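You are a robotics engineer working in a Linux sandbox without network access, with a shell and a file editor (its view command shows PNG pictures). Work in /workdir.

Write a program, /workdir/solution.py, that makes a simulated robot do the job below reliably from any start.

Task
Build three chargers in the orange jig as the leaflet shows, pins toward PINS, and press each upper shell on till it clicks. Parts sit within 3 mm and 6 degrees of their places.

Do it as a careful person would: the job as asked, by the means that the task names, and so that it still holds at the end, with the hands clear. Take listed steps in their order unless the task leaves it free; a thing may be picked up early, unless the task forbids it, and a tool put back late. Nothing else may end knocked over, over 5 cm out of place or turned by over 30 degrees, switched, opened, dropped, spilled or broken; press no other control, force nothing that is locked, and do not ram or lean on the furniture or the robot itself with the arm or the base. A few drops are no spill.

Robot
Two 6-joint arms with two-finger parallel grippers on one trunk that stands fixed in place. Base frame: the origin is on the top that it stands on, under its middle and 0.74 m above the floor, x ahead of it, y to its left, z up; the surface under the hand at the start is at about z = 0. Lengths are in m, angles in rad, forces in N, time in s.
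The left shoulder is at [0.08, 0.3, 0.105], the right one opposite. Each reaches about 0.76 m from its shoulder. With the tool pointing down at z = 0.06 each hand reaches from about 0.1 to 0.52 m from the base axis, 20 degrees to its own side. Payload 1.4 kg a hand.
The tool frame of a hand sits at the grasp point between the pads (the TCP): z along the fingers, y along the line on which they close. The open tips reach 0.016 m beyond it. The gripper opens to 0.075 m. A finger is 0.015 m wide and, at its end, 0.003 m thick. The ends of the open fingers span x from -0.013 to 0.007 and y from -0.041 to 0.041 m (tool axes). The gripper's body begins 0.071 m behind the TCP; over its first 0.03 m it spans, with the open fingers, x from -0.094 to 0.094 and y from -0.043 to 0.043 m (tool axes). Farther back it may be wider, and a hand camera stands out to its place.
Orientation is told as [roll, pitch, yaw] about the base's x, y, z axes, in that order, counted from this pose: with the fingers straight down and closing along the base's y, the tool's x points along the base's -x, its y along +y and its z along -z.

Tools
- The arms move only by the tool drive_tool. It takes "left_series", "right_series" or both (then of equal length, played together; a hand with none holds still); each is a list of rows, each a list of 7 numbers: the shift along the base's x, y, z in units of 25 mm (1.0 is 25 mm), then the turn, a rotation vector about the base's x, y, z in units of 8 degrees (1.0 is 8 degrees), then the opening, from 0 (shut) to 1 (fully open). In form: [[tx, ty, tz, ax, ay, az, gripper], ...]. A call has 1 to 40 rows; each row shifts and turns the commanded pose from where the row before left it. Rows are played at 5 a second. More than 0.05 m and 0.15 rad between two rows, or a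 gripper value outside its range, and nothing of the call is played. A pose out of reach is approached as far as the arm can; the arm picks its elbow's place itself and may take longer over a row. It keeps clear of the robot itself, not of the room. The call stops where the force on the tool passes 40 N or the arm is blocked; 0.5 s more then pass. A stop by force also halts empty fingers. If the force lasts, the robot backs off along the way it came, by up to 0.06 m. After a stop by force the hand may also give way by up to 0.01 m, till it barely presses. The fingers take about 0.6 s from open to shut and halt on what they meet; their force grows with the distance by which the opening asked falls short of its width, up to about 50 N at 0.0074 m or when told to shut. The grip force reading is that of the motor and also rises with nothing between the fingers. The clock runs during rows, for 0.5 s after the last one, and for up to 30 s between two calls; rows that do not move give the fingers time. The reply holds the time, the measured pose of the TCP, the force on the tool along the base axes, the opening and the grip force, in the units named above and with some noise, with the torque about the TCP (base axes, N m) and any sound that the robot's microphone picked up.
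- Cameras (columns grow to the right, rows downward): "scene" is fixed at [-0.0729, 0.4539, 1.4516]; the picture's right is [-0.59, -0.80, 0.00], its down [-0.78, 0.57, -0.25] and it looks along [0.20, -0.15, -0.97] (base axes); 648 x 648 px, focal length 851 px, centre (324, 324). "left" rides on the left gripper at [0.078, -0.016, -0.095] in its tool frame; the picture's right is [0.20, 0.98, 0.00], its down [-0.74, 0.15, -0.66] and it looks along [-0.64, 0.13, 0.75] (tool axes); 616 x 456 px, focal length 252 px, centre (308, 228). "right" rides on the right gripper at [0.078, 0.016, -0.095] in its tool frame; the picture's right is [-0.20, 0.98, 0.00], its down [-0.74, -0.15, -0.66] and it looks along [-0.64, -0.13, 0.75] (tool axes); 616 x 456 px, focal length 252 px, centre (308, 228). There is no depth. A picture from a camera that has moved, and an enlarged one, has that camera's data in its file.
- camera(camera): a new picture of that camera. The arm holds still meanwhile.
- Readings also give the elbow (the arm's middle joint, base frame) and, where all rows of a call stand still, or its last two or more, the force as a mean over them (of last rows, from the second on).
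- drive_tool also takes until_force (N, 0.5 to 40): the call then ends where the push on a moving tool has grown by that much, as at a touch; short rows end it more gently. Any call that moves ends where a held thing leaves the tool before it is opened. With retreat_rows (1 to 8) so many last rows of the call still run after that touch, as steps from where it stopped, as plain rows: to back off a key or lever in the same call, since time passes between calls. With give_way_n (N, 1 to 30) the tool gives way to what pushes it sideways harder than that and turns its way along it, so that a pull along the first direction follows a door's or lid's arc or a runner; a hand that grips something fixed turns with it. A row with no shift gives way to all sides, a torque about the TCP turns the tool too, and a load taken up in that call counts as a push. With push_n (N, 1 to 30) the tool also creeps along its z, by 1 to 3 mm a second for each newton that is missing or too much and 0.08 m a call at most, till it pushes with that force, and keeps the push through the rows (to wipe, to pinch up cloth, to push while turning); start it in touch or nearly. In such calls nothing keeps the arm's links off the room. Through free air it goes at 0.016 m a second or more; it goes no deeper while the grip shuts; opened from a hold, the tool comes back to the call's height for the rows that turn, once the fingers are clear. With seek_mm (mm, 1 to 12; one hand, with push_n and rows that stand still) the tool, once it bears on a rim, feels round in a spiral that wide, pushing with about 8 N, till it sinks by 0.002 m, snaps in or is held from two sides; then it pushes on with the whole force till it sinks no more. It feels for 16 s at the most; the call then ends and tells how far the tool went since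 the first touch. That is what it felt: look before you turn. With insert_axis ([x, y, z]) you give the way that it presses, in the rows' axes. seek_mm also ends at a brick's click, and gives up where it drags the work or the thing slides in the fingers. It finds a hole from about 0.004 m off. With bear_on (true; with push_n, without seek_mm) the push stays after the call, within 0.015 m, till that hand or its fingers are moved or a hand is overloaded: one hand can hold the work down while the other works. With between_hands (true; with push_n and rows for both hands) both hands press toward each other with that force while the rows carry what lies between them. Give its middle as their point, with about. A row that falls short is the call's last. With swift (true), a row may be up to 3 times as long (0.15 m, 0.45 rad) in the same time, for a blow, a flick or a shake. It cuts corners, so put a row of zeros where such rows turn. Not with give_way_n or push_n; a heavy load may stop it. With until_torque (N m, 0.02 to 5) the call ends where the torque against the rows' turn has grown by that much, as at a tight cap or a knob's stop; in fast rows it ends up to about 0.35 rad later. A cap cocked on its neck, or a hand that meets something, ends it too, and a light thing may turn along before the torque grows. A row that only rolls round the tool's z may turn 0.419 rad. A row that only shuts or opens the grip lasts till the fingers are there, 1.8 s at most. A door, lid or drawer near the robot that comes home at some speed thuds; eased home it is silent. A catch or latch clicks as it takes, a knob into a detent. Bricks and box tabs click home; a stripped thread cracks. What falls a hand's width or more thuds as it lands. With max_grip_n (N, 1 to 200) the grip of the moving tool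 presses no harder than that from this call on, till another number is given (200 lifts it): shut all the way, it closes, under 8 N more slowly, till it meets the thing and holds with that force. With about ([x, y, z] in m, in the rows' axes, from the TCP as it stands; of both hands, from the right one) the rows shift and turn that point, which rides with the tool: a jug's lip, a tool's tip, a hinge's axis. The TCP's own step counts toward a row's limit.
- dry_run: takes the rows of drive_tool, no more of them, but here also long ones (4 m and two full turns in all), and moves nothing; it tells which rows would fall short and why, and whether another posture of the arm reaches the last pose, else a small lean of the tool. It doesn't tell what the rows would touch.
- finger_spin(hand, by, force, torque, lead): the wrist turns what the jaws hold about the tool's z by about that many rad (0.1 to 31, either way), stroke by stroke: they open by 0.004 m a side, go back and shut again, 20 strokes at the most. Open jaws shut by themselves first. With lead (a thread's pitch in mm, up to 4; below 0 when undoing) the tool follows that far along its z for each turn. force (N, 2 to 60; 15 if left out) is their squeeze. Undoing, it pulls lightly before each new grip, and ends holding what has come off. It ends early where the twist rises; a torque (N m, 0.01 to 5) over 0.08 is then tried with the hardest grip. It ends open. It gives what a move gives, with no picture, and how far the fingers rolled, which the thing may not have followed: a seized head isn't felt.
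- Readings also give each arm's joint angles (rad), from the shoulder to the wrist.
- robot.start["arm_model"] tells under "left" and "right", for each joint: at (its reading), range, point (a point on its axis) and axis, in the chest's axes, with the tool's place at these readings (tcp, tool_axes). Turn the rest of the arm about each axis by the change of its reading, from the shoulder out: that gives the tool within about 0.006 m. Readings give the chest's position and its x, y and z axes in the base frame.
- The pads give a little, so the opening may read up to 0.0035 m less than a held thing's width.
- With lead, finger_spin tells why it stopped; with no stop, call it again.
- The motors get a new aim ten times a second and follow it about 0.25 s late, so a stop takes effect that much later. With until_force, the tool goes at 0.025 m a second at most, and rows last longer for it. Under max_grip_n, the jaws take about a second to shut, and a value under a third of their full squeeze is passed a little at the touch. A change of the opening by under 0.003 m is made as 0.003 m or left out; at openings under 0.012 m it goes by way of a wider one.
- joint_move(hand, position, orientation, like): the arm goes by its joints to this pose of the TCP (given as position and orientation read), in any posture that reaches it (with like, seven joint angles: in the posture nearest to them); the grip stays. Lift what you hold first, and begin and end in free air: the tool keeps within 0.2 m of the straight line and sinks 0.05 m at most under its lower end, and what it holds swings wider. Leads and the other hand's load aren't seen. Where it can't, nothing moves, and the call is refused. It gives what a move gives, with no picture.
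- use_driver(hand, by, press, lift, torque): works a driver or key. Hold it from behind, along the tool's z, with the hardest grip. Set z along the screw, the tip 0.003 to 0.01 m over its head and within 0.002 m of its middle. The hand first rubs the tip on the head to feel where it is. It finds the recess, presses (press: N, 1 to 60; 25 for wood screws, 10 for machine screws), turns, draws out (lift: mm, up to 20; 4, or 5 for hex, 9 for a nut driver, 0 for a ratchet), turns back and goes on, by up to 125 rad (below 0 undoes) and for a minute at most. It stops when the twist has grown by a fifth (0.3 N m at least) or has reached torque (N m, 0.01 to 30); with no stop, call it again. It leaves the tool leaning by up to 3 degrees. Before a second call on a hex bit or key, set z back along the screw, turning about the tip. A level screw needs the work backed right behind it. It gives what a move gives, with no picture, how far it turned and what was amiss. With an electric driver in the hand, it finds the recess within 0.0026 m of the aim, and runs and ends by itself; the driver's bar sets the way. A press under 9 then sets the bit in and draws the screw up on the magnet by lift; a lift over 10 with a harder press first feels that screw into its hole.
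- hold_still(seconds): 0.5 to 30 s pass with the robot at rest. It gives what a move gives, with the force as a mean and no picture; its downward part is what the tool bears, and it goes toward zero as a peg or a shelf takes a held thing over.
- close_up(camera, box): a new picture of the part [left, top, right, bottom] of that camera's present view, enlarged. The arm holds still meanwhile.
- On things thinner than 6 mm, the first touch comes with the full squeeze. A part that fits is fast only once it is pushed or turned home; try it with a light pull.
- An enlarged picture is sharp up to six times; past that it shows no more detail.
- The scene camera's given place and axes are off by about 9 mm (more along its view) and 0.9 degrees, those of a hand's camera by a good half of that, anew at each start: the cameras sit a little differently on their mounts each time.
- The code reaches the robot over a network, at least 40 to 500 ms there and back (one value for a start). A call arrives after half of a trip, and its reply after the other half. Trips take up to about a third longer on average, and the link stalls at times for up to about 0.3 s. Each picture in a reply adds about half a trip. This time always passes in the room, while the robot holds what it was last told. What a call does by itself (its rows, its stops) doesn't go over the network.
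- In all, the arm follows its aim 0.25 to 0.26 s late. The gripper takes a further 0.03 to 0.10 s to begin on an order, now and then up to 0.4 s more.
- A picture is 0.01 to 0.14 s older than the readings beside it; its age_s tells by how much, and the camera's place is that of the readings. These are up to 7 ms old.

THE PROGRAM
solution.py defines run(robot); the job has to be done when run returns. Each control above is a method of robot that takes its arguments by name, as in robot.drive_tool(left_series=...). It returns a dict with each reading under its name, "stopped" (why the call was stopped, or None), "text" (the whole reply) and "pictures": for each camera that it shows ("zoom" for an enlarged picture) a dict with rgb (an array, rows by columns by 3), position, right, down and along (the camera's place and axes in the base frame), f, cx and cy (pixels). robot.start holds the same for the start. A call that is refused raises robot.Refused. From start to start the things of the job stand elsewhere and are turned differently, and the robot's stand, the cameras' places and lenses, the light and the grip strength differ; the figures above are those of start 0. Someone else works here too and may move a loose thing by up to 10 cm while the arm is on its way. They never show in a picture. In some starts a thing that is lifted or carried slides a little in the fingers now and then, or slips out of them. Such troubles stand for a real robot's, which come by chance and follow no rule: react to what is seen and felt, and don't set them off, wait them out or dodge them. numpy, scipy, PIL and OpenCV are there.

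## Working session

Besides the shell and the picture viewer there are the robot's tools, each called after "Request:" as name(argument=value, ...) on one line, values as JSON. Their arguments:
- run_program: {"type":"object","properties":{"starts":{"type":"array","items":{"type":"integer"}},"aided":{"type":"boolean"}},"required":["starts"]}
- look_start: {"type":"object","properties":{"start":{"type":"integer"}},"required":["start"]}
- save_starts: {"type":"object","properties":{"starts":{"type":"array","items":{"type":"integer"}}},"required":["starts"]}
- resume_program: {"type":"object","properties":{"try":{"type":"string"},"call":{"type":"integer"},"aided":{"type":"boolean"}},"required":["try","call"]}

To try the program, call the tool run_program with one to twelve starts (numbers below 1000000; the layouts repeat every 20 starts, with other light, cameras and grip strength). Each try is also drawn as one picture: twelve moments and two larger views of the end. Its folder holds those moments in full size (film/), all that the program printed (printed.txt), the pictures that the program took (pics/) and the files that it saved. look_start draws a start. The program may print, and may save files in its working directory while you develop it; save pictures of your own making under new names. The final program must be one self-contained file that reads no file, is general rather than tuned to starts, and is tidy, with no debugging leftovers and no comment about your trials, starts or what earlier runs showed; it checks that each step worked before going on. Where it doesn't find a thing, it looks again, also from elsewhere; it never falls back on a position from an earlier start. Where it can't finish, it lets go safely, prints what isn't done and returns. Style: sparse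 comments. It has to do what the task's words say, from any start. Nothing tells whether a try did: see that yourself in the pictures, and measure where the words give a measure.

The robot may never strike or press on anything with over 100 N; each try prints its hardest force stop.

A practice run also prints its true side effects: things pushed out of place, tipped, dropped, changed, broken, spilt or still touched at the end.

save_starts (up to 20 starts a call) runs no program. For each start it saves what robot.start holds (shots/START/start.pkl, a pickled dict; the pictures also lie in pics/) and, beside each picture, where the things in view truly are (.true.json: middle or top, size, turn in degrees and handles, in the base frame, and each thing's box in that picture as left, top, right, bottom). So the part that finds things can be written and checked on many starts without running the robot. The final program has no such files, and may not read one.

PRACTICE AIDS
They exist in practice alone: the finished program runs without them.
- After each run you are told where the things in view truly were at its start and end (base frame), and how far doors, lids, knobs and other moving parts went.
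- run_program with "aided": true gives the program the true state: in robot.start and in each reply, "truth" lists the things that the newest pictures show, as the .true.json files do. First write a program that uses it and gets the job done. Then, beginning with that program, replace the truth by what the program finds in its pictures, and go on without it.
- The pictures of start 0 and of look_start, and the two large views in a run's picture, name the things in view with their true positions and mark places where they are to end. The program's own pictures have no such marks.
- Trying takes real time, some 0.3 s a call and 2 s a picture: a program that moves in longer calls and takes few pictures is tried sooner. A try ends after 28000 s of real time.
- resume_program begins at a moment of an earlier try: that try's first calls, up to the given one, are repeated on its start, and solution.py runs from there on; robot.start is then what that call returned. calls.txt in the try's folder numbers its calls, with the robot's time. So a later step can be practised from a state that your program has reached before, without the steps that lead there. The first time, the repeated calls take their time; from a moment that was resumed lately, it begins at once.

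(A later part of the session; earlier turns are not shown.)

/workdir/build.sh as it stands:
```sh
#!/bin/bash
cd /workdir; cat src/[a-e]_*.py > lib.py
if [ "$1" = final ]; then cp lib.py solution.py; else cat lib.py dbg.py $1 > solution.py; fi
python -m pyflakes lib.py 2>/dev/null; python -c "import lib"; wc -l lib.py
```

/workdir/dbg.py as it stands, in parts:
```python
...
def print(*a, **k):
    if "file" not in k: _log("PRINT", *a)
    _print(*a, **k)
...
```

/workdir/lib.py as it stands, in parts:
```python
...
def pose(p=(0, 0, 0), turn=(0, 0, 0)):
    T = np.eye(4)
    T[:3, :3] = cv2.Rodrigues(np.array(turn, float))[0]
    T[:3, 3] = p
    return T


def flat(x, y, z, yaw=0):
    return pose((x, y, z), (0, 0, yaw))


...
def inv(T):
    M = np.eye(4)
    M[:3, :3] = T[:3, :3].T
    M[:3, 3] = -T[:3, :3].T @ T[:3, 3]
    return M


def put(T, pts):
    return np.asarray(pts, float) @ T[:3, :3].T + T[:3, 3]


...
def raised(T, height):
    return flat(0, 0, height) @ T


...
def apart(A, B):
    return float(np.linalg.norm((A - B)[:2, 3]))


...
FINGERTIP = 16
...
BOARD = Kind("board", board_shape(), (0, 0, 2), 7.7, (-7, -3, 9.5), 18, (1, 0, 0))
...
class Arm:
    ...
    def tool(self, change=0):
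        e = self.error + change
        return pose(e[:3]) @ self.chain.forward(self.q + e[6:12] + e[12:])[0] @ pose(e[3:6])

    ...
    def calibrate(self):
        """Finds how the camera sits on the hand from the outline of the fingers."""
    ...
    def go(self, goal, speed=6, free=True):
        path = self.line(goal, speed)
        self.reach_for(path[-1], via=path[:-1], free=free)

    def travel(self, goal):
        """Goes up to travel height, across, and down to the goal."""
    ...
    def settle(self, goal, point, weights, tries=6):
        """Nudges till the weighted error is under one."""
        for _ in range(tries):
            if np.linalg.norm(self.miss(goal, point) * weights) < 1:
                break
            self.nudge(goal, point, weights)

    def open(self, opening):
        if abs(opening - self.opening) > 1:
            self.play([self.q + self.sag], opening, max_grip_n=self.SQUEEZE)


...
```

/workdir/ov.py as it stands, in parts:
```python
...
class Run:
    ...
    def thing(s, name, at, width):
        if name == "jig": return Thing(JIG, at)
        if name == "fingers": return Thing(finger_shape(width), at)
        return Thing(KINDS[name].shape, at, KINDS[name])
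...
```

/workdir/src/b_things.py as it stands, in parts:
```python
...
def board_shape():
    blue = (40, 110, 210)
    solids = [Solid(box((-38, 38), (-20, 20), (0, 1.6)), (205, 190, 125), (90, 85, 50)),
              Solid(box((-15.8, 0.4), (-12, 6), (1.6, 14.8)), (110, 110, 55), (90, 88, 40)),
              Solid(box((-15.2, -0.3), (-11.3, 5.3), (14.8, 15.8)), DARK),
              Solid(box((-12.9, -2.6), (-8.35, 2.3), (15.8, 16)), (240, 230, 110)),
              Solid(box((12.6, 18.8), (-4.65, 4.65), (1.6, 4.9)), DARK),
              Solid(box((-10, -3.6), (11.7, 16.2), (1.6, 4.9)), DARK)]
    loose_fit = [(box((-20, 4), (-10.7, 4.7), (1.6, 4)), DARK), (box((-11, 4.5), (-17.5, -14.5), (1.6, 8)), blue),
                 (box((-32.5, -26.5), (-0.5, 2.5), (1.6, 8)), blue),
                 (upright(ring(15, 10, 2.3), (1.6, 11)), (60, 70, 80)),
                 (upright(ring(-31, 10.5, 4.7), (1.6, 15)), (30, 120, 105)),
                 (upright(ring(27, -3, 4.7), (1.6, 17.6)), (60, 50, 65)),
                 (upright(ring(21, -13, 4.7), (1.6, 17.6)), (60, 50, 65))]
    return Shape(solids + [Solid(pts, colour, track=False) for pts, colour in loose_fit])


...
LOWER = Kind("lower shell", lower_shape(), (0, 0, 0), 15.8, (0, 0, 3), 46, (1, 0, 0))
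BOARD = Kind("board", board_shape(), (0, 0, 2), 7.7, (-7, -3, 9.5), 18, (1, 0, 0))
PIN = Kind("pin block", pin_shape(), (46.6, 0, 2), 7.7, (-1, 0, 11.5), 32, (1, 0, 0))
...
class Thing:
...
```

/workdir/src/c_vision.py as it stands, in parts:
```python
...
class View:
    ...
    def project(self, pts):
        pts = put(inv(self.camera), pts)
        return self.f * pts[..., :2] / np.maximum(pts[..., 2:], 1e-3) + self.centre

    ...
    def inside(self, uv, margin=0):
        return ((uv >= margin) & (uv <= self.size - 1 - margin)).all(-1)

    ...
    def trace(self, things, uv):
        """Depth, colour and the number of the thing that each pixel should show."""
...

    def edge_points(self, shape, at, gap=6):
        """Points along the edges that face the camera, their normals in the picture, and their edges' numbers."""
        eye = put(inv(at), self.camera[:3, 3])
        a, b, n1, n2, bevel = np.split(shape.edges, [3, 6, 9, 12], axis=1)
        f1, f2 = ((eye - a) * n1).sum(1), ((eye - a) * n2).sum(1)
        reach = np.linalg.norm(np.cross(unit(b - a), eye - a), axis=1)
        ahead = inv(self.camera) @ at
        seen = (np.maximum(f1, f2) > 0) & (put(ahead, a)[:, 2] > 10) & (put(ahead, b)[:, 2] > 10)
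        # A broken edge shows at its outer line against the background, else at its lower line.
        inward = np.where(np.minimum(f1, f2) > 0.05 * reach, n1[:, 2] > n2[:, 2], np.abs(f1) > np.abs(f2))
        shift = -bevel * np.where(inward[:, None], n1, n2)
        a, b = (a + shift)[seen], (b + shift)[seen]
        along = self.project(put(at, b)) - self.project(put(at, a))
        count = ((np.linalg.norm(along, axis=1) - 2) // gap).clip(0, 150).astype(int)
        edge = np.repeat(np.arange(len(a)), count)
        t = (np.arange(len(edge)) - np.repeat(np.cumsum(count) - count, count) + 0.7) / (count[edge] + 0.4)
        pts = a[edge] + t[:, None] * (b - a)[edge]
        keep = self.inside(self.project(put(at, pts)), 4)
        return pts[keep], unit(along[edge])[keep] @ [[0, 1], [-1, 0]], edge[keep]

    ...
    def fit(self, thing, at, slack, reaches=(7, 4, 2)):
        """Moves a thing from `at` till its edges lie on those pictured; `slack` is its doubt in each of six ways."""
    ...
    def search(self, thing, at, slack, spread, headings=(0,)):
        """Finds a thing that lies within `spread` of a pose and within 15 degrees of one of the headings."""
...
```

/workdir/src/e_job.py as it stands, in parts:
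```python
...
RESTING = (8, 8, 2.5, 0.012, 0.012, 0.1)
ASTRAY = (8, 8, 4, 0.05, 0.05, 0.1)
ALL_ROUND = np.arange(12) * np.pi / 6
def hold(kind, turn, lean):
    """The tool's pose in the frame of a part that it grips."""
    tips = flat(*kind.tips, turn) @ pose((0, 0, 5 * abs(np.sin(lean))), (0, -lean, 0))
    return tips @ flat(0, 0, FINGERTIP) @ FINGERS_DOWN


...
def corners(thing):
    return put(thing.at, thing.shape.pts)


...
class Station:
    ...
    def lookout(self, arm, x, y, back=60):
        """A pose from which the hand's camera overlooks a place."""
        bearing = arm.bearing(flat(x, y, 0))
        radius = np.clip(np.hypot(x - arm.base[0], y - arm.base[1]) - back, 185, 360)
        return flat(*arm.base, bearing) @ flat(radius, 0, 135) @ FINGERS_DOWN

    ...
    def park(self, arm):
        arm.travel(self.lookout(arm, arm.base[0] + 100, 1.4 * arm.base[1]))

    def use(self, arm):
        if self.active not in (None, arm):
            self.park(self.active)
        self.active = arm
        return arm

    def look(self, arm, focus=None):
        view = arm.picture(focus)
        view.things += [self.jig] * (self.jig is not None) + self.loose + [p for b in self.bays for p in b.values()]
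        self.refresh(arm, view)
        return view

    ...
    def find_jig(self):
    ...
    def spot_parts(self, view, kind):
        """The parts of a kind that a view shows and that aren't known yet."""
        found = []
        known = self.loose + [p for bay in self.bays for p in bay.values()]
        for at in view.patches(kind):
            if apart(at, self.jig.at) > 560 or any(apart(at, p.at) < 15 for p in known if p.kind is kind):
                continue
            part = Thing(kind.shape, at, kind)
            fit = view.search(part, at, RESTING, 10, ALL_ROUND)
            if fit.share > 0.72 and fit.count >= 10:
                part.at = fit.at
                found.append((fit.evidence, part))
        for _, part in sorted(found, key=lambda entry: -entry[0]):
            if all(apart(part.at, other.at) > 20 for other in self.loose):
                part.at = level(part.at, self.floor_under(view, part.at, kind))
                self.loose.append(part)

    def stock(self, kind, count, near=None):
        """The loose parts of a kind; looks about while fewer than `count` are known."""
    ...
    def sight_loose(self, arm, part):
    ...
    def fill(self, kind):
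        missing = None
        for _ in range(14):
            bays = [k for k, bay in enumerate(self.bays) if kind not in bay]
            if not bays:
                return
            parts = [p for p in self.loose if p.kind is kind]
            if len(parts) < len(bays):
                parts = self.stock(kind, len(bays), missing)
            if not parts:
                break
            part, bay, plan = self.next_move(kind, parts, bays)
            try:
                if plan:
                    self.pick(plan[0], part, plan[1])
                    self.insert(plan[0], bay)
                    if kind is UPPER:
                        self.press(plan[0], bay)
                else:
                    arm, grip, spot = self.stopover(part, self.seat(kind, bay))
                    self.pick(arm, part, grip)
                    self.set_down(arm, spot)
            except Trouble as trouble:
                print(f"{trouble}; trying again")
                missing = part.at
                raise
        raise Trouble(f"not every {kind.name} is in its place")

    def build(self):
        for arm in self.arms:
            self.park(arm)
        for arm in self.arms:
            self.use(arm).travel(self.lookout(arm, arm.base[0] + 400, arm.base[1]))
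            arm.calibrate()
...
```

```bash
cd /workdir && for s in 27 28 45 46; do echo == $s; tail -22 runs/011_start$s/log.txt | cut -c1-190; done
```

```text
== 27
 100    229   SEATED True -0.0 -0.1 1.4 -22 6 1
 100    229 STOCK board 3 
 100    229     best #25 board 0.84/51 at [332.86 443.36   5.7 ] d 1.8 2.7 1.7 4 -4 275
 100    229     best #25 board 0.82/45 at [353.66 370.79   4.81] d 7.2 2.0 0.8 0 -3 280
 100    229     best #25 board 0.32/96 at [230.81 331.04   6.17] d -7.8 -7.4 2.2 2 1 -2861
 100    229     best #25 board 0.00/19 at [306.42 149.8    4.  ] d 5.4 -9.0 0.0 0 0 311
 100    230     best #25 board 0.57/94 at [222.15 408.48  12.88] d 3.9 1.2 8.9 -0 16 -2867
 100    230     best #25 board 0.44/130 at [249.67 264.38   9.28] d -9.1 -2.7 5.3 4 -12 -2858
 101    234    l move15 111111 at [355.  347.2 135.5] miss -1.8 -0.2 -0.5 -7 1 -2 | dq [-3. -5.  8. -1. -7. -6.] sag [-2. -5.  6. -3. -1. -2.] F [0.0, -0.7, -0.5] w 53.4
 102    236     best #102 board 0.95/95 at [387.53 302.19   4.59] d 3.1 -0.3 0.6 14 -5 285
 102    237     best #102 board 0.30/20 at [357.52 154.43   3.91] d -3.3 -7.5 -0.1 0 0 4
 102    237     best #102 board 0.29/14 at [644.79 193.66   5.21] d 1.0 7.7 1.2 1 1 2920
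 102    237 PICK left board[332.86 443.36   4.  ] 
 103    239    l open 34 -> 35.5 0.1
 104    242    l move9 111111 at [327.8 436.8  53.1] miss -0.9 1.7 -1.1 -4 3 3 | dq [-7.  5. -1.  1. -2. -5.] sag [-4. -3.  5. -2. -2. -3.] F [0.9, -1.1, 1.3] w 35.5
 105    243     best #105 board 0.77/258 at [345.42 448.01   4.39] d 13.3 1.1 0.4 16 -8 5
 106    244    l move2 111111 at [337.5 439.6  51.4] miss 0.9 1.0 0.4 2 0 5 | dq [-1.  3. -6.  2.  2.  4.] sag [-4. -2.  4. -2. -1. -2.] F [-3.6, -1.1, -1.6] w 35.5
 107    246     best #107 board 0.80/285 at [345.14 445.25   3.88] d 0.8 -0.5 0.0 8 -6 -6
 108    248    l move5 111111 at [337.2 438.5  28.8] miss 1.1 -0.2 0.4 6 -4 -1 | dq [ 4. -3.  1. -4.  4.  3.] sag [-3. -3.  4. -3. -0. -1.] F [0.5, 1.0, 1.4] w 35.5
 109    251    l open 0 -> 22.7 16.7
 109    251 PRINT the fingers missed the board; trying again
 109    251 PRINT Not done: the fingers missed the board
== 28
  80    217    l open 53 -> 53.4 0.1
  81    219    l move6 111111 at [309.7  53.3  57. ] miss -0.2 1.0 0.9 -2 -1 2 | dq [-2. -6.  4. -1. -1. -0.] sag [ 1. -0. -2.  1. -0.  1.] F [2.2, -2.1, -2.5] w 53.4
  82    221     fit #82 jig 0.79/338 at [307.58 131.14  12.77] d -0.5 -0.8 0.8 -6 1 -2
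  82    221   bay 2 lower shell off -0.5 -0.4 1.2 -6 4 1
  82    221     fit #82 lower shell 0.86/296 at [310.15  53.5   13.34] d -0.1 -0.1 0.2 -13 3 -2
  82    221   SEATED True -0.6 -0.5 1.3 -19 8 -1
  82    221 STOCK board 3 
  82    221     best #25 board 0.91/43 at [365.66 482.86   3.3 ] d 4.7 4.2 -0.7 6 4 -115
  82    221     best #25 board 0.44/63 at [351.22 319.67  -2.01] d 13.9 2.2 -6.0 -0 8 3016
  82    221     best #25 board 0.32/82 at [318.83 237.28   3.82] d 10.0 2.8 -0.2 0 -5 -3098
  82    221     best #25 board 0.58/60 at [230.16 498.06   5.37] d -3.2 1.8 1.4 2 -1 3032
  82    222     best #27 board 1.00/91 at [358.09 399.41   3.78] d 3.3 1.4 -0.2 4 4 -98
  82    222     best #27 board 0.95/121 at [351.09 323.91   1.78] d 4.0 -1.5 -2.2 8 -1 -95
  82    223     best #27 board 0.37/101 at [258.9  406.46   5.17] d 6.0 -3.3 1.2 1 -3 3038
  82    223     best #27 board 0.26/58 at [595.6  209.26   3.64] d 2.5 -1.9 -0.4 -6 2 -1032
  82    223     best #27 board 0.61/113 at [250.13 485.77   9.43] d 3.5 -2.3 5.4 10 4 -105
  82    223 PICK left board[358.09 399.41   4.  ] 
  83    227    l open 34 -> 34.0 0.1
  84    233    l move29 111111 at [350.7 397.9  53.7] miss 0.1 -0.8 -1.7 1 3 -1 | dq [ 3.  3.  3. -4.  2.  2.] sag [ 2.  1. -1. -0.  0.  2.] F [0.7, -1.4, 2.1] w 34.0
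  85    235     best #85 board 0.05/309 at [354.22 406.88   3.79] d -4.6 7.1 -0.2 -4 -0 3052
  85    235 PRINT the board isn't where it was; trying again
  85    235 PRINT Not done: the board isn't where it was
== 45
 102    255     best #24 board 0.83/38 at [372.72 245.01   4.54] d 6.5 -0.4 0.5 -1 3 -61
 102    256     best #24 board 0.85/43 at [368.68 169.61   3.9 ] d 9.0 -3.0 -0.1 -7 -1 -62
 102    256     best #24 board 0.38/20 at [278.66 -17.49   4.  ] d 9.5 9.4 -0.0 -0 -0 -801
 102    256     best #24 board 0.34/64 at [262.54 247.31   3.87] d 8.2 -4.3 -0.1 -2 -1 3070
 102    256     best #24 board 0.51/86 at [258.44 325.55   8.64] d 1.6 2.0 4.6 6 -16 3084
 102    257     best #24 board 0.56/89 at [234.09 180.47  10.45] d -5.6 2.9 6.4 -5 20 3089
 103    263    r move23 111111 at [ 177.5 -443.3  136.8] miss 0.9 1.0 -1.7 5 4 1 | dq [ 6.  5.  4. -3. -0.  6.] sag [-2. -1. -2.  0. -1.  1.] F [2.5, -0.7, 0.3] w 53.4
 104    266    l move13 111111 at [329.9 251.8 134.2] miss -1.6 -1.8 0.8 -2 -3 -4 | dq [ 6. -8.  6. -1. -2.  2.] sag [ 1. -4.  9. -6. -0.  0.] F [-3.4, 0.0, -2.1] w 53.4
 105    269     best #105 board 0.92/77 at [373.77 320.29   4.45] d 3.5 2.8 0.4 3 -6 -73
 105    269     best #105 board 0.31/32 at [499.83  44.08   4.63] d -2.5 -15.1 0.6 -1 1 -2893
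 105    269     best #105 board 0.47/23 at [332.07   3.88   3.91] d 14.1 -7.6 -0.1 -0 0 39
 105    269     best #105 board 0.32/35 at [521.78 -61.39   5.47] d -4.6 -12.1 1.5 1 -3 -751
 105    269     best #105 board 0.43/47 at [301.4   17.95   3.64] d -5.9 -4.0 -0.4 1 -4 -1521
 105    269 PICK left board[373.77 320.29   4.  ] 
 106    272    l open 34 -> 34.3 0.1
 107    274    l move8 111111 at [366.8 317.1  52.9] miss -0.2 0.7 -0.9 -1 4 -4 | dq [-2.  4. -1.  1. -1. -6.] sag [ 1. -3.  9. -6. -1. -1.] F [-1.0, -0.9, 2.3] w 34.3
 108    275     best #108 board 0.75/296 at [373.05 320.52   1.88] d -0.7 0.2 -2.1 16 -3 8
 109    277    l move6 111111 at [364.9 315.3  30.5] miss -0.1 0.3 -1.3 2 3 3 | dq [-0.  4.  1. -2.  2.  3.] sag [ 1. -2.  9. -7. -0. -1.] F [-0.7, 0.0, 1.3] w 34.3
 110    278    l move0 010000 at [364.4 315.4  29.9] miss 0.2 -0.2 -0.6 0 0 1 | dq [ 1.  1.  1. -2.  0.  2.] sag [ 1. -1.  9. -7. -0. -1.] F [-1.6, 0.4, -0.1] w 34.3
 111    279    l open 0 -> 22.8 18.3
 111    279 PRINT the fingers missed the board; trying again
 111    279 PRINT Not done: the fingers missed the board
== 46
  69    155   SEATED True 0.2 -0.0 1.2 -7 5 4
  69    155 RELEASE left
  70    156    l open 53 -> 53.3 0.0
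  71    159    l move6 111111 at [300.3 245.4  57.4] miss -1.1 -0.6 -0.1 3 -1 -5 | dq [ 5. -4.  4. -1.  3.  0.] sag [-2. -1. -1. -1. -1. -2.] F [0.1, -0.1, -1.6] w 53.3
  72    160     fit #72 jig 0.79/396 at [299.76 243.66  12.17] d -0.2 -0.3 0.2 -4 1 2
  72    160   bay 1 lower shell off 0.2 -0.0 1.2 -7 5 4
  72    160     fit #72 lower shell 0.83/309 at [300.18 243.97  13.37] d 0.0 -0.0 0.2 -6 3 -1
  72    160   SEATED True 0.2 -0.0 1.4 -14 9 3
  72    160 STOPOVER lower shell[329.49 346.     0.  ] 
  73    164    l move15 111111 at [148.8  56.3 134.2] miss 0.5 0.0 0.7 5 -1 -5 | dq [ 0.  5. -7.  7.  2. -5.] sag [-2.  0. -3.  1. -0. -4.] F [-0.5, 4.7, -3.2] w 53.3
  75    167    l move4 111111 at [161.4 144.5 134.8] miss -0.8 0.0 0.2 -0 2 2 | dq [ 1. -1.  0.  1. -2.  3.] sag [-2.  0. -3.  2. -1. -3.] F [1.1, -3.2, 1.1] w 53.3
  77    173    l move16 111111 at [178.5 442.2 134.6] miss -0.0 -0.3 0.4 -1 -2 1 | dq [-1. -1. -1.  1. -3. -1.] sag [-2. -0. -3.  2. -1. -3.] F [-0.8, -2.2, -1.8] w 53.3
  78    178    r move16 111111 at [ 161.6 -145.7  133.7] miss -1.2 0.8 1.3 4 -0 2 | dq [ 5. -3. -3.  3. -2.  3.] sag [ 1.  1. -1. -2. -0.  1.] F [-0.5, -2.3, -2.3] w 75.0
  80    184    r move15 111111 at [ 179.2 -441.5  135.7] miss -0.8 -0.8 -0.7 -2 1 3 | dq [-3. -0.  3. -3.  2. -6.] sag [ 0.  1.  0. -3.  0. -0.] F [1.9, -0.9, 1.1] w 75.0
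  81    190    l move27 111111 at [339.8  72.2 137.7] miss -0.1 1.0 -2.7 7 2 -3 | dq [ 0.  1. 10. -5.  4. -3.] sag [-2.  0. -0.  0. -0. -4.] F [0.9, 1.8, -0.5] w 53.3
  83    193    l move5 111111 at [374.4 174.3 132.3] miss -0.0 -1.8 2.8 -7 -5 2 | dq [ 2. -3. -7.  3. -4.  5.] sag [-2. -1. -2.  2. -1. -2.] F [0.7, -1.6, -0.5] w 53.3
  84    194 PICK left lower shell[329.49 346.     0.  ] 
  85    195    l open 62 -> 62.4 0.0
  86    198    l move13 111111 at [329.2 346.4  48.2] miss 0.3 -0.4 -0.2 -1 1 -2 | dq [ 1.  2. -1.  0. -1. -0.] sag [-1. -0. -3.  2. -2. -3.] F [0.3, -0.2, 1.7] w 62.4
  87    199     best #87 lower shell 0.00/0 at [323.51 340.02   0.  ] d 6.0 5.9 0.0 0 0 0
  87    199 PRINT the lower shell isn't where it was; trying again
  87    199 PRINT Not done: the lower shell isn't where it was
```

```bash
cd /workdir && python ov.py 011_start27 107 && cp tmp/ov.png tmp/a.png && grep -n "lower shell" runs/011_start46/log.txt | head -20 | cut -c1-160 && python ov.py 011_start46 $(grep "best.*lower shell" runs/011_start46/log.txt | head -1 | sed 's/.*#\([0-9]*\).*/\1/')
```

```text
28:  22     59 STOCK lower shell 3 
31:  25     68     best #25 lower shell 0.72/102 at [240.19 603.37  10.93] d -3.4 -6.0 6.9 44 0 -83
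32:  25     69     best #25 lower shell 0.98/111 at [234.68 528.08   8.43] d -2.1 -2.7 4.4 20 4 -81
33:  25     70     best #25 lower shell 0.98/120 at [228.64 452.2    7.32] d -1.8 -1.1 3.3 3 11 -80
34:  25     70     best #25 lower shell 0.75/51 at [329.49 346.     4.86] d -5.2 -6.8 0.9 -1 40 -3136
35:  25     70     best #25 lower shell 0.98/111 at [234.68 528.07   8.44] d 10.2 -4.9 4.4 21 4 -81
36:  25     71 PICK left lower shell[234.68 528.08   4.  ] 
39:  28     78     best #28 lower shell 0.92/280 at [235.66 527.75   8.64] d 1.0 -0.2 4.6 1 14 -5
41:  30     81     best #30 lower shell 0.94/273 at [233.96 534.67   4.9 ] d -0.4 -0.5 0.7 -2 5 1
47:  34     95     fit #34 lower shell 0.83/169 at [297.11 318.51  43.6 ] d -0.9 -0.0 -0.3 -3 -2 -0
48:  34     95   bay 0 lower shell off -2.9 -3.5 31.6 -5 10 -7 grip -0.2 -0.0 -0.7 -3 2 -0
53:  38    100     fit #38 lower shell 0.77/319 at [300.34 320.65  31.07] d 0.0 0.0 0.0 12 2 -2
54:  38    100   bay 0 lower shell off 0.3 -1.4 19.1 16 1 -0 grip -0.1 0.2 -0.6 9 -0 -2
57:  40    103     fit #40 lower shell 0.76/334 at [299.98 321.33  31.11] d 0.0 0.0 -0.0 2 -0 -0
58:  40    103   bay 0 lower shell off -0.0 -0.7 19.1 5 -0 0 grip -0.1 0.2 -0.7 12 -0 -2
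63:  43    109     fit #43 lower shell 0.76/299 at [300.18 322.02  13.13] d -0.0 0.1 -0.1 -1 4 2
64:  43    109   bay 0 lower shell off 0.2 0.0 1.1 -9 4 4 grip -0.1 0.1 -0.7 10 -4 0
70:  46    113   bay 0 lower shell off 0.2 0.0 1.1 -9 4 4
71:  46    113     fit #46 lower shell 0.83/296 at [300.14 321.96  13.3 ] d -0.0 -0.1 0.2 -6 2 -0
73:  46    113 PICK left lower shell[228.64 452.2    4.  ] 
```

View /workdir/tmp/a.png

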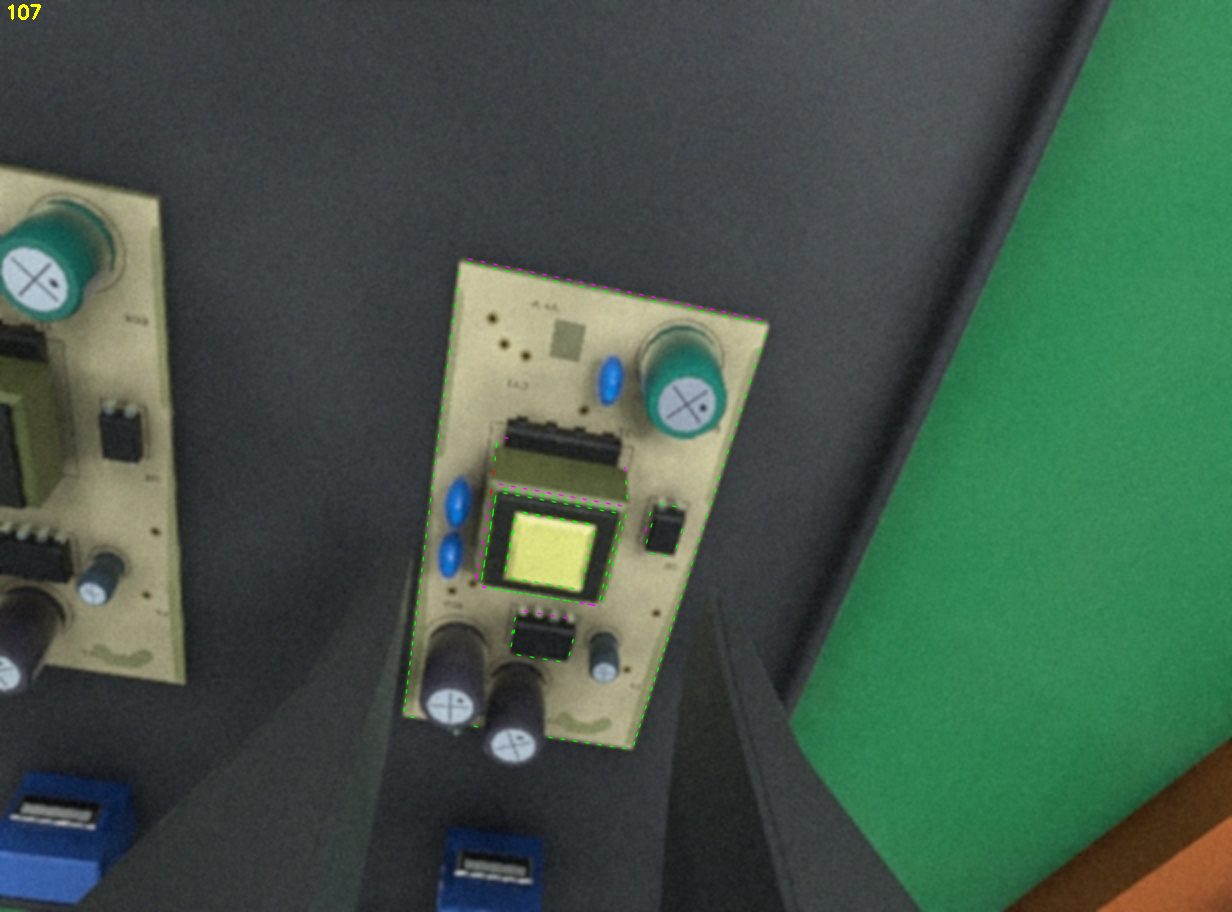

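View /workdir/tmp/ov.png

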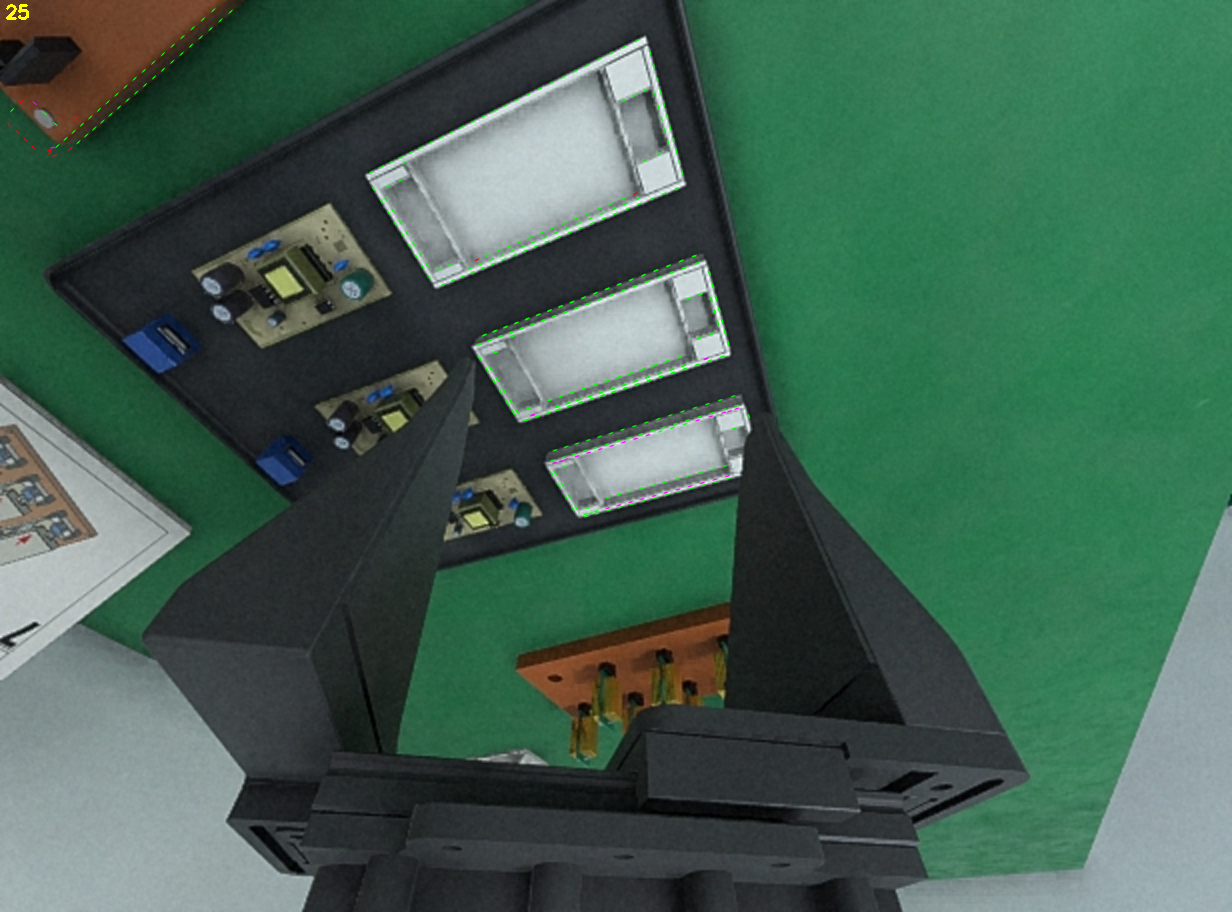

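```bash
cd /workdir && cat > x1.py <<'EOF'
def _build(self):
    for arm in self.arms: self.park(arm)
    arm = self.arms[0]
    self.use(arm).travel(self.lookout(arm, arm.base[0] + 400, arm.base[1])); arm.calibrate()
    self.use(None); self.find_jig()
    parts = self.stock(BOARD, 3)
    part = min(parts, key=lambda p: apart(p.at, pose(arm.base)))
    grip = hold(BOARD, 0, 0); tips = flat(0, 0, FINGERTIP)
    for h in (16.5, 15, 13.5, 12, 11, 10, 8, 6):
        arm.open(34)
        arm.travel(raised(part.at @ grip, 22)) if h > 16 else arm.go(raised(part.at @ grip, 22))
        self.sight_loose(arm, part)
        g = raised(part.at @ grip, h - 9.5)
        arm.go(g, 5); arm.settle(g, tips, (0.6, 0.6, 2.5, 30, 30, 35), tries=4)
        arm.open(0)
        print(h, (inv(part.at) @ arm.tool() @ tips)[:3, 3], arm.width)
        self.look(arm, corners(part))
    arm.open(34)
Station.build = _build
EOF
./build.sh x1.py
```

```text
1049 lib.py
```

Request:
run_program(starts=[27,46])

```text
start 27: the program ran to its end; ended at 175 s after 87 calls; force stops 0; side effects: none; picture: runs/012_start27/film.png
truly, at the start (base frame, m): lower shell middle [0.26, 0.256, 0.009], turned -72.0 degrees; charger board middle [0.372, 0.292, 0.013], turned -72.0 degrees; pin block middle [0.39, -0.158, 0.014], turned -100.0 degrees; port block middle [0.439, 0.314, 0.014], turned -72.0 degrees; heat shield middle [0.455, -0.169, 0.013], turned -100.0 degrees; lower shell middle [0.237, 0.328, 0.009], turned -72.0 degrees; charger board middle [0.349, 0.365, 0.013], turned -72.0 degrees; pin block middle [0.377, -0.233, 0.014], turned -100.0 degrees; port block middle [0.416, 0.386, 0.014], turned -72.0 degrees; heat shield middle [0.442, -0.244, 0.013],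 turned -100.0 degrees; lower shell middle [0.213, 0.4, 0.009], turned -72.0 degrees; charger board middle [0.325, 0.437, 0.013], turned -72.0 degrees; pin block middle [0.365, -0.308, 0.014], turned -100.0 degrees; port block middle [0.392, 0.459, 0.014], turned -72.0 degrees; heat shield middle [0.429, -0.319, 0.013], turned -100.0 degrees; upper shell middle [0.287, -0.141, 0.013], turned -100.0 degrees
truly, at the end (base frame, m): lower shell middle [0.26, 0.256, 0.009], turned -72.0 degrees; charger board middle [0.372, 0.292, 0.013], turned -72.0 degrees; pin block middle [0.39, -0.158, 0.014], turned -100.0 degrees; port block middle [0.439, 0.314, 0.014], turned -72.0 degrees; heat shield middle [0.455, -0.169, 0.013], turned -100.0 degrees; lower shell middle [0.237, 0.328, 0.009], turned -72.0 degrees; charger board middle [0.348, 0.368, 0.013], turned -72.0 degrees; pin block middle [0.377, -0.233, 0.014], turned -100.0 degrees; port block middle [0.416, 0.386, 0.014], turned -72.0 degrees; heat shield middle [0.442, -0.244, 0.013], turned -100.0 degrees; lower shell middle [0.213, 0.4, 0.009], turned -72.0 degrees; charger board middle [0.325, 0.437, 0.013], turned -72.0 degrees; pin block middle [0.365, -0.308, 0.014], turned -100.0 degrees; port block middle [0.392, 0.459, 0.014], turned -72.0 degrees; heat shield middle [0.429, -0.319, 0.013], turned -100.0 degrees; upper shell middle [0.287, -0.141, 0.013], turned -100.0 degrees
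16.5 [-5.71 -2.73 18.93] 0.0
15 [-7.6  -3.94 14.86] 17.3
13.5 [-7.82 -3.52 13.51] 17.4
12 [-8.08 -2.69 11.99] 17.4
11 [-7.49 -3.04 11.13] 17.4
10 [-7.17 -2.21 10.54] 17.4
8 [-8.15 -3.41  8.23] 22.700000000000003
6 [-7.64 -2.91  6.37] 22.9
real 183 s, cpu 7 s

start 46: the program ran to its end; ended at 129 s after 82 calls; force stops 0; side effects: none; picture: runs/012_start46/film.png
truly, at the start (base frame, m): lower shell middle [0.231, 0.453, 0.009], turned -95.0 degrees; charger board middle [0.349, 0.443, 0.013], turned -95.0 degrees; pin block middle [0.308, 0.055, 0.014], turned -105.0 degrees; port block middle [0.419, 0.437, 0.014], turned -95.0 degrees; heat shield middle [0.371, 0.038, 0.013], turned -105.0 degrees; lower shell middle [0.238, 0.529, 0.009], turned -95.0 degrees; charger board middle [0.355, 0.519, 0.013], turned -95.0 degrees; pin block middle [0.288, -0.018, 0.014], turned -105.0 degrees; port block middle [0.426, 0.513, 0.014], turned -95.0 degrees; heat shield middle [0.351, -0.035, 0.013], turned -105.0 degrees; lower shell middle [0.244, 0.604, 0.009], turned -95.0 degrees; charger board middle [0.362, 0.595, 0.013], turned -95.0 degrees; pin block middle [0.268, -0.091, 0.014], turned -105.0 degrees; port block middle [0.432, 0.589, 0.014], turned -95.0 degrees; heat shield middle [0.331, -0.108, 0.013], turned -105.0 degrees; upper shell middle [0.207, 0.083, 0.013], turned -105.0 degrees
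truly, at the end (base frame, m): lower shell middle [0.231, 0.453, 0.009], turned -95.0 degrees; charger board middle [0.349, 0.444, 0.013], turned -96.0 degrees; pin block middle [0.308, 0.055, 0.014], turned -105.0 degrees; port block middle [0.419, 0.437, 0.014], turned -95.0 degrees; heat shield middle [0.371, 0.038, 0.013], turned -105.0 degrees; lower shell middle [0.238, 0.529, 0.009], turned -95.0 degrees; charger board middle [0.355, 0.519, 0.013], turned -95.0 degrees; pin block middle [0.288, -0.018, 0.014], turned -105.0 degrees; port block middle [0.426, 0.513, 0.014], turned -95.0 degrees; heat shield middle [0.351, -0.035, 0.013], turned -105.0 degrees; lower shell middle [0.244, 0.604, 0.009], turned -95.0 degrees; charger board middle [0.362, 0.595, 0.013], turned -95.0 degrees; pin block middle [0.268, -0.091, 0.014], turned -105.0 degrees; heat shield middle [0.331, -0.108, 0.013], turned -105.0 degrees; upper shell middle [0.207, 0.083, 0.013], turned -105.0 degrees; upper shell middle [0.187, 0.009, 0.013], turned -105.0 degrees
16.5 [-6.93 -4.32 15.22] 17.0
15 [-7.76 -4.32 15.11] 17.0
13.5 [-8.13 -3.66 13.52] 17.2
12 [-8.88 -2.97 12.73] 17.4
11 [-7.44 -1.8  11.13] 17.4
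10 [-8.1  -2.37 10.95] 17.4
8 [-6.91 -3.65  8.6 ] 22.700000000000003
6 [-8.7  -2.49  6.07] 23.099999999999998
real 147 s, cpu 7 s
```

```bash
cd /workdir && python - <<'EOF'
s=open('src/b_things.py').read()
s=s.replace("(-7, -3, 9.5), 18","(-7, -3, 11.6), 18").replace("(-17.5, -14.5), (1.6, 8))","(-17.5, -14.5), (1.6, 10))").replace("(-0.5, 2.5), (1.6, 8))","(-0.5, 2.5), (1.6, 10))")
open('src/b_things.py','w').write(s)
s=open('src/e_job.py').read()
s=s.replace('''            fit = view.search(part, at, RESTING, 10, ALL_ROUND)
            if fit.share > 0.72 and fit.count >= 10:''','''            fit = view.search(part, at, ASTRAY, 10, ALL_ROUND)
            if fit.share > 0.72 and fit.count >= 10 and view.showing(part, fit.at) > 0.5:''')
s=s.replace("ASTRAY = (8, 8, 4, 0.05, 0.05, 0.1)","ASTRAY = (8, 8, 5, 0.025, 0.025, 0.1)")
s=s.replace('''                missing = part.at
                raise
''','''                missing = part.at
                arm = self.active
                if arm.held or part in self.loose and apart(part.at, self.jig.at) < 100:
                    self.look(arm)
                    arm.travel(self.lookout(arm, *arm.tool()[:2, 3], back=0))
                    self.look(arm)
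                    raise
                arm.open(kind.width + 12)
''')
open('src/e_job.py','w').write(s)
s=open('src/c_vision.py').read()
s=s.replace('''    def edge_points(self''','''    def showing(self, thing, at):
        """The share of a thing that would be in sight at this pose."""
        uv = self.project(put(at, 0.8 * thing.shape.pts + 0.2 * thing.shape.centre))
        owner = self.trace([Thing(thing.shape, at)] + [t for t in self.things if t is not thing], uv)[2]
        return (self.inside(uv) & (owner <= 0)).mean()

    def edge_points(self''')
open('src/c_vision.py','w').write(s)
EOF
./build.sh
```

```text
1061 lib.py
```

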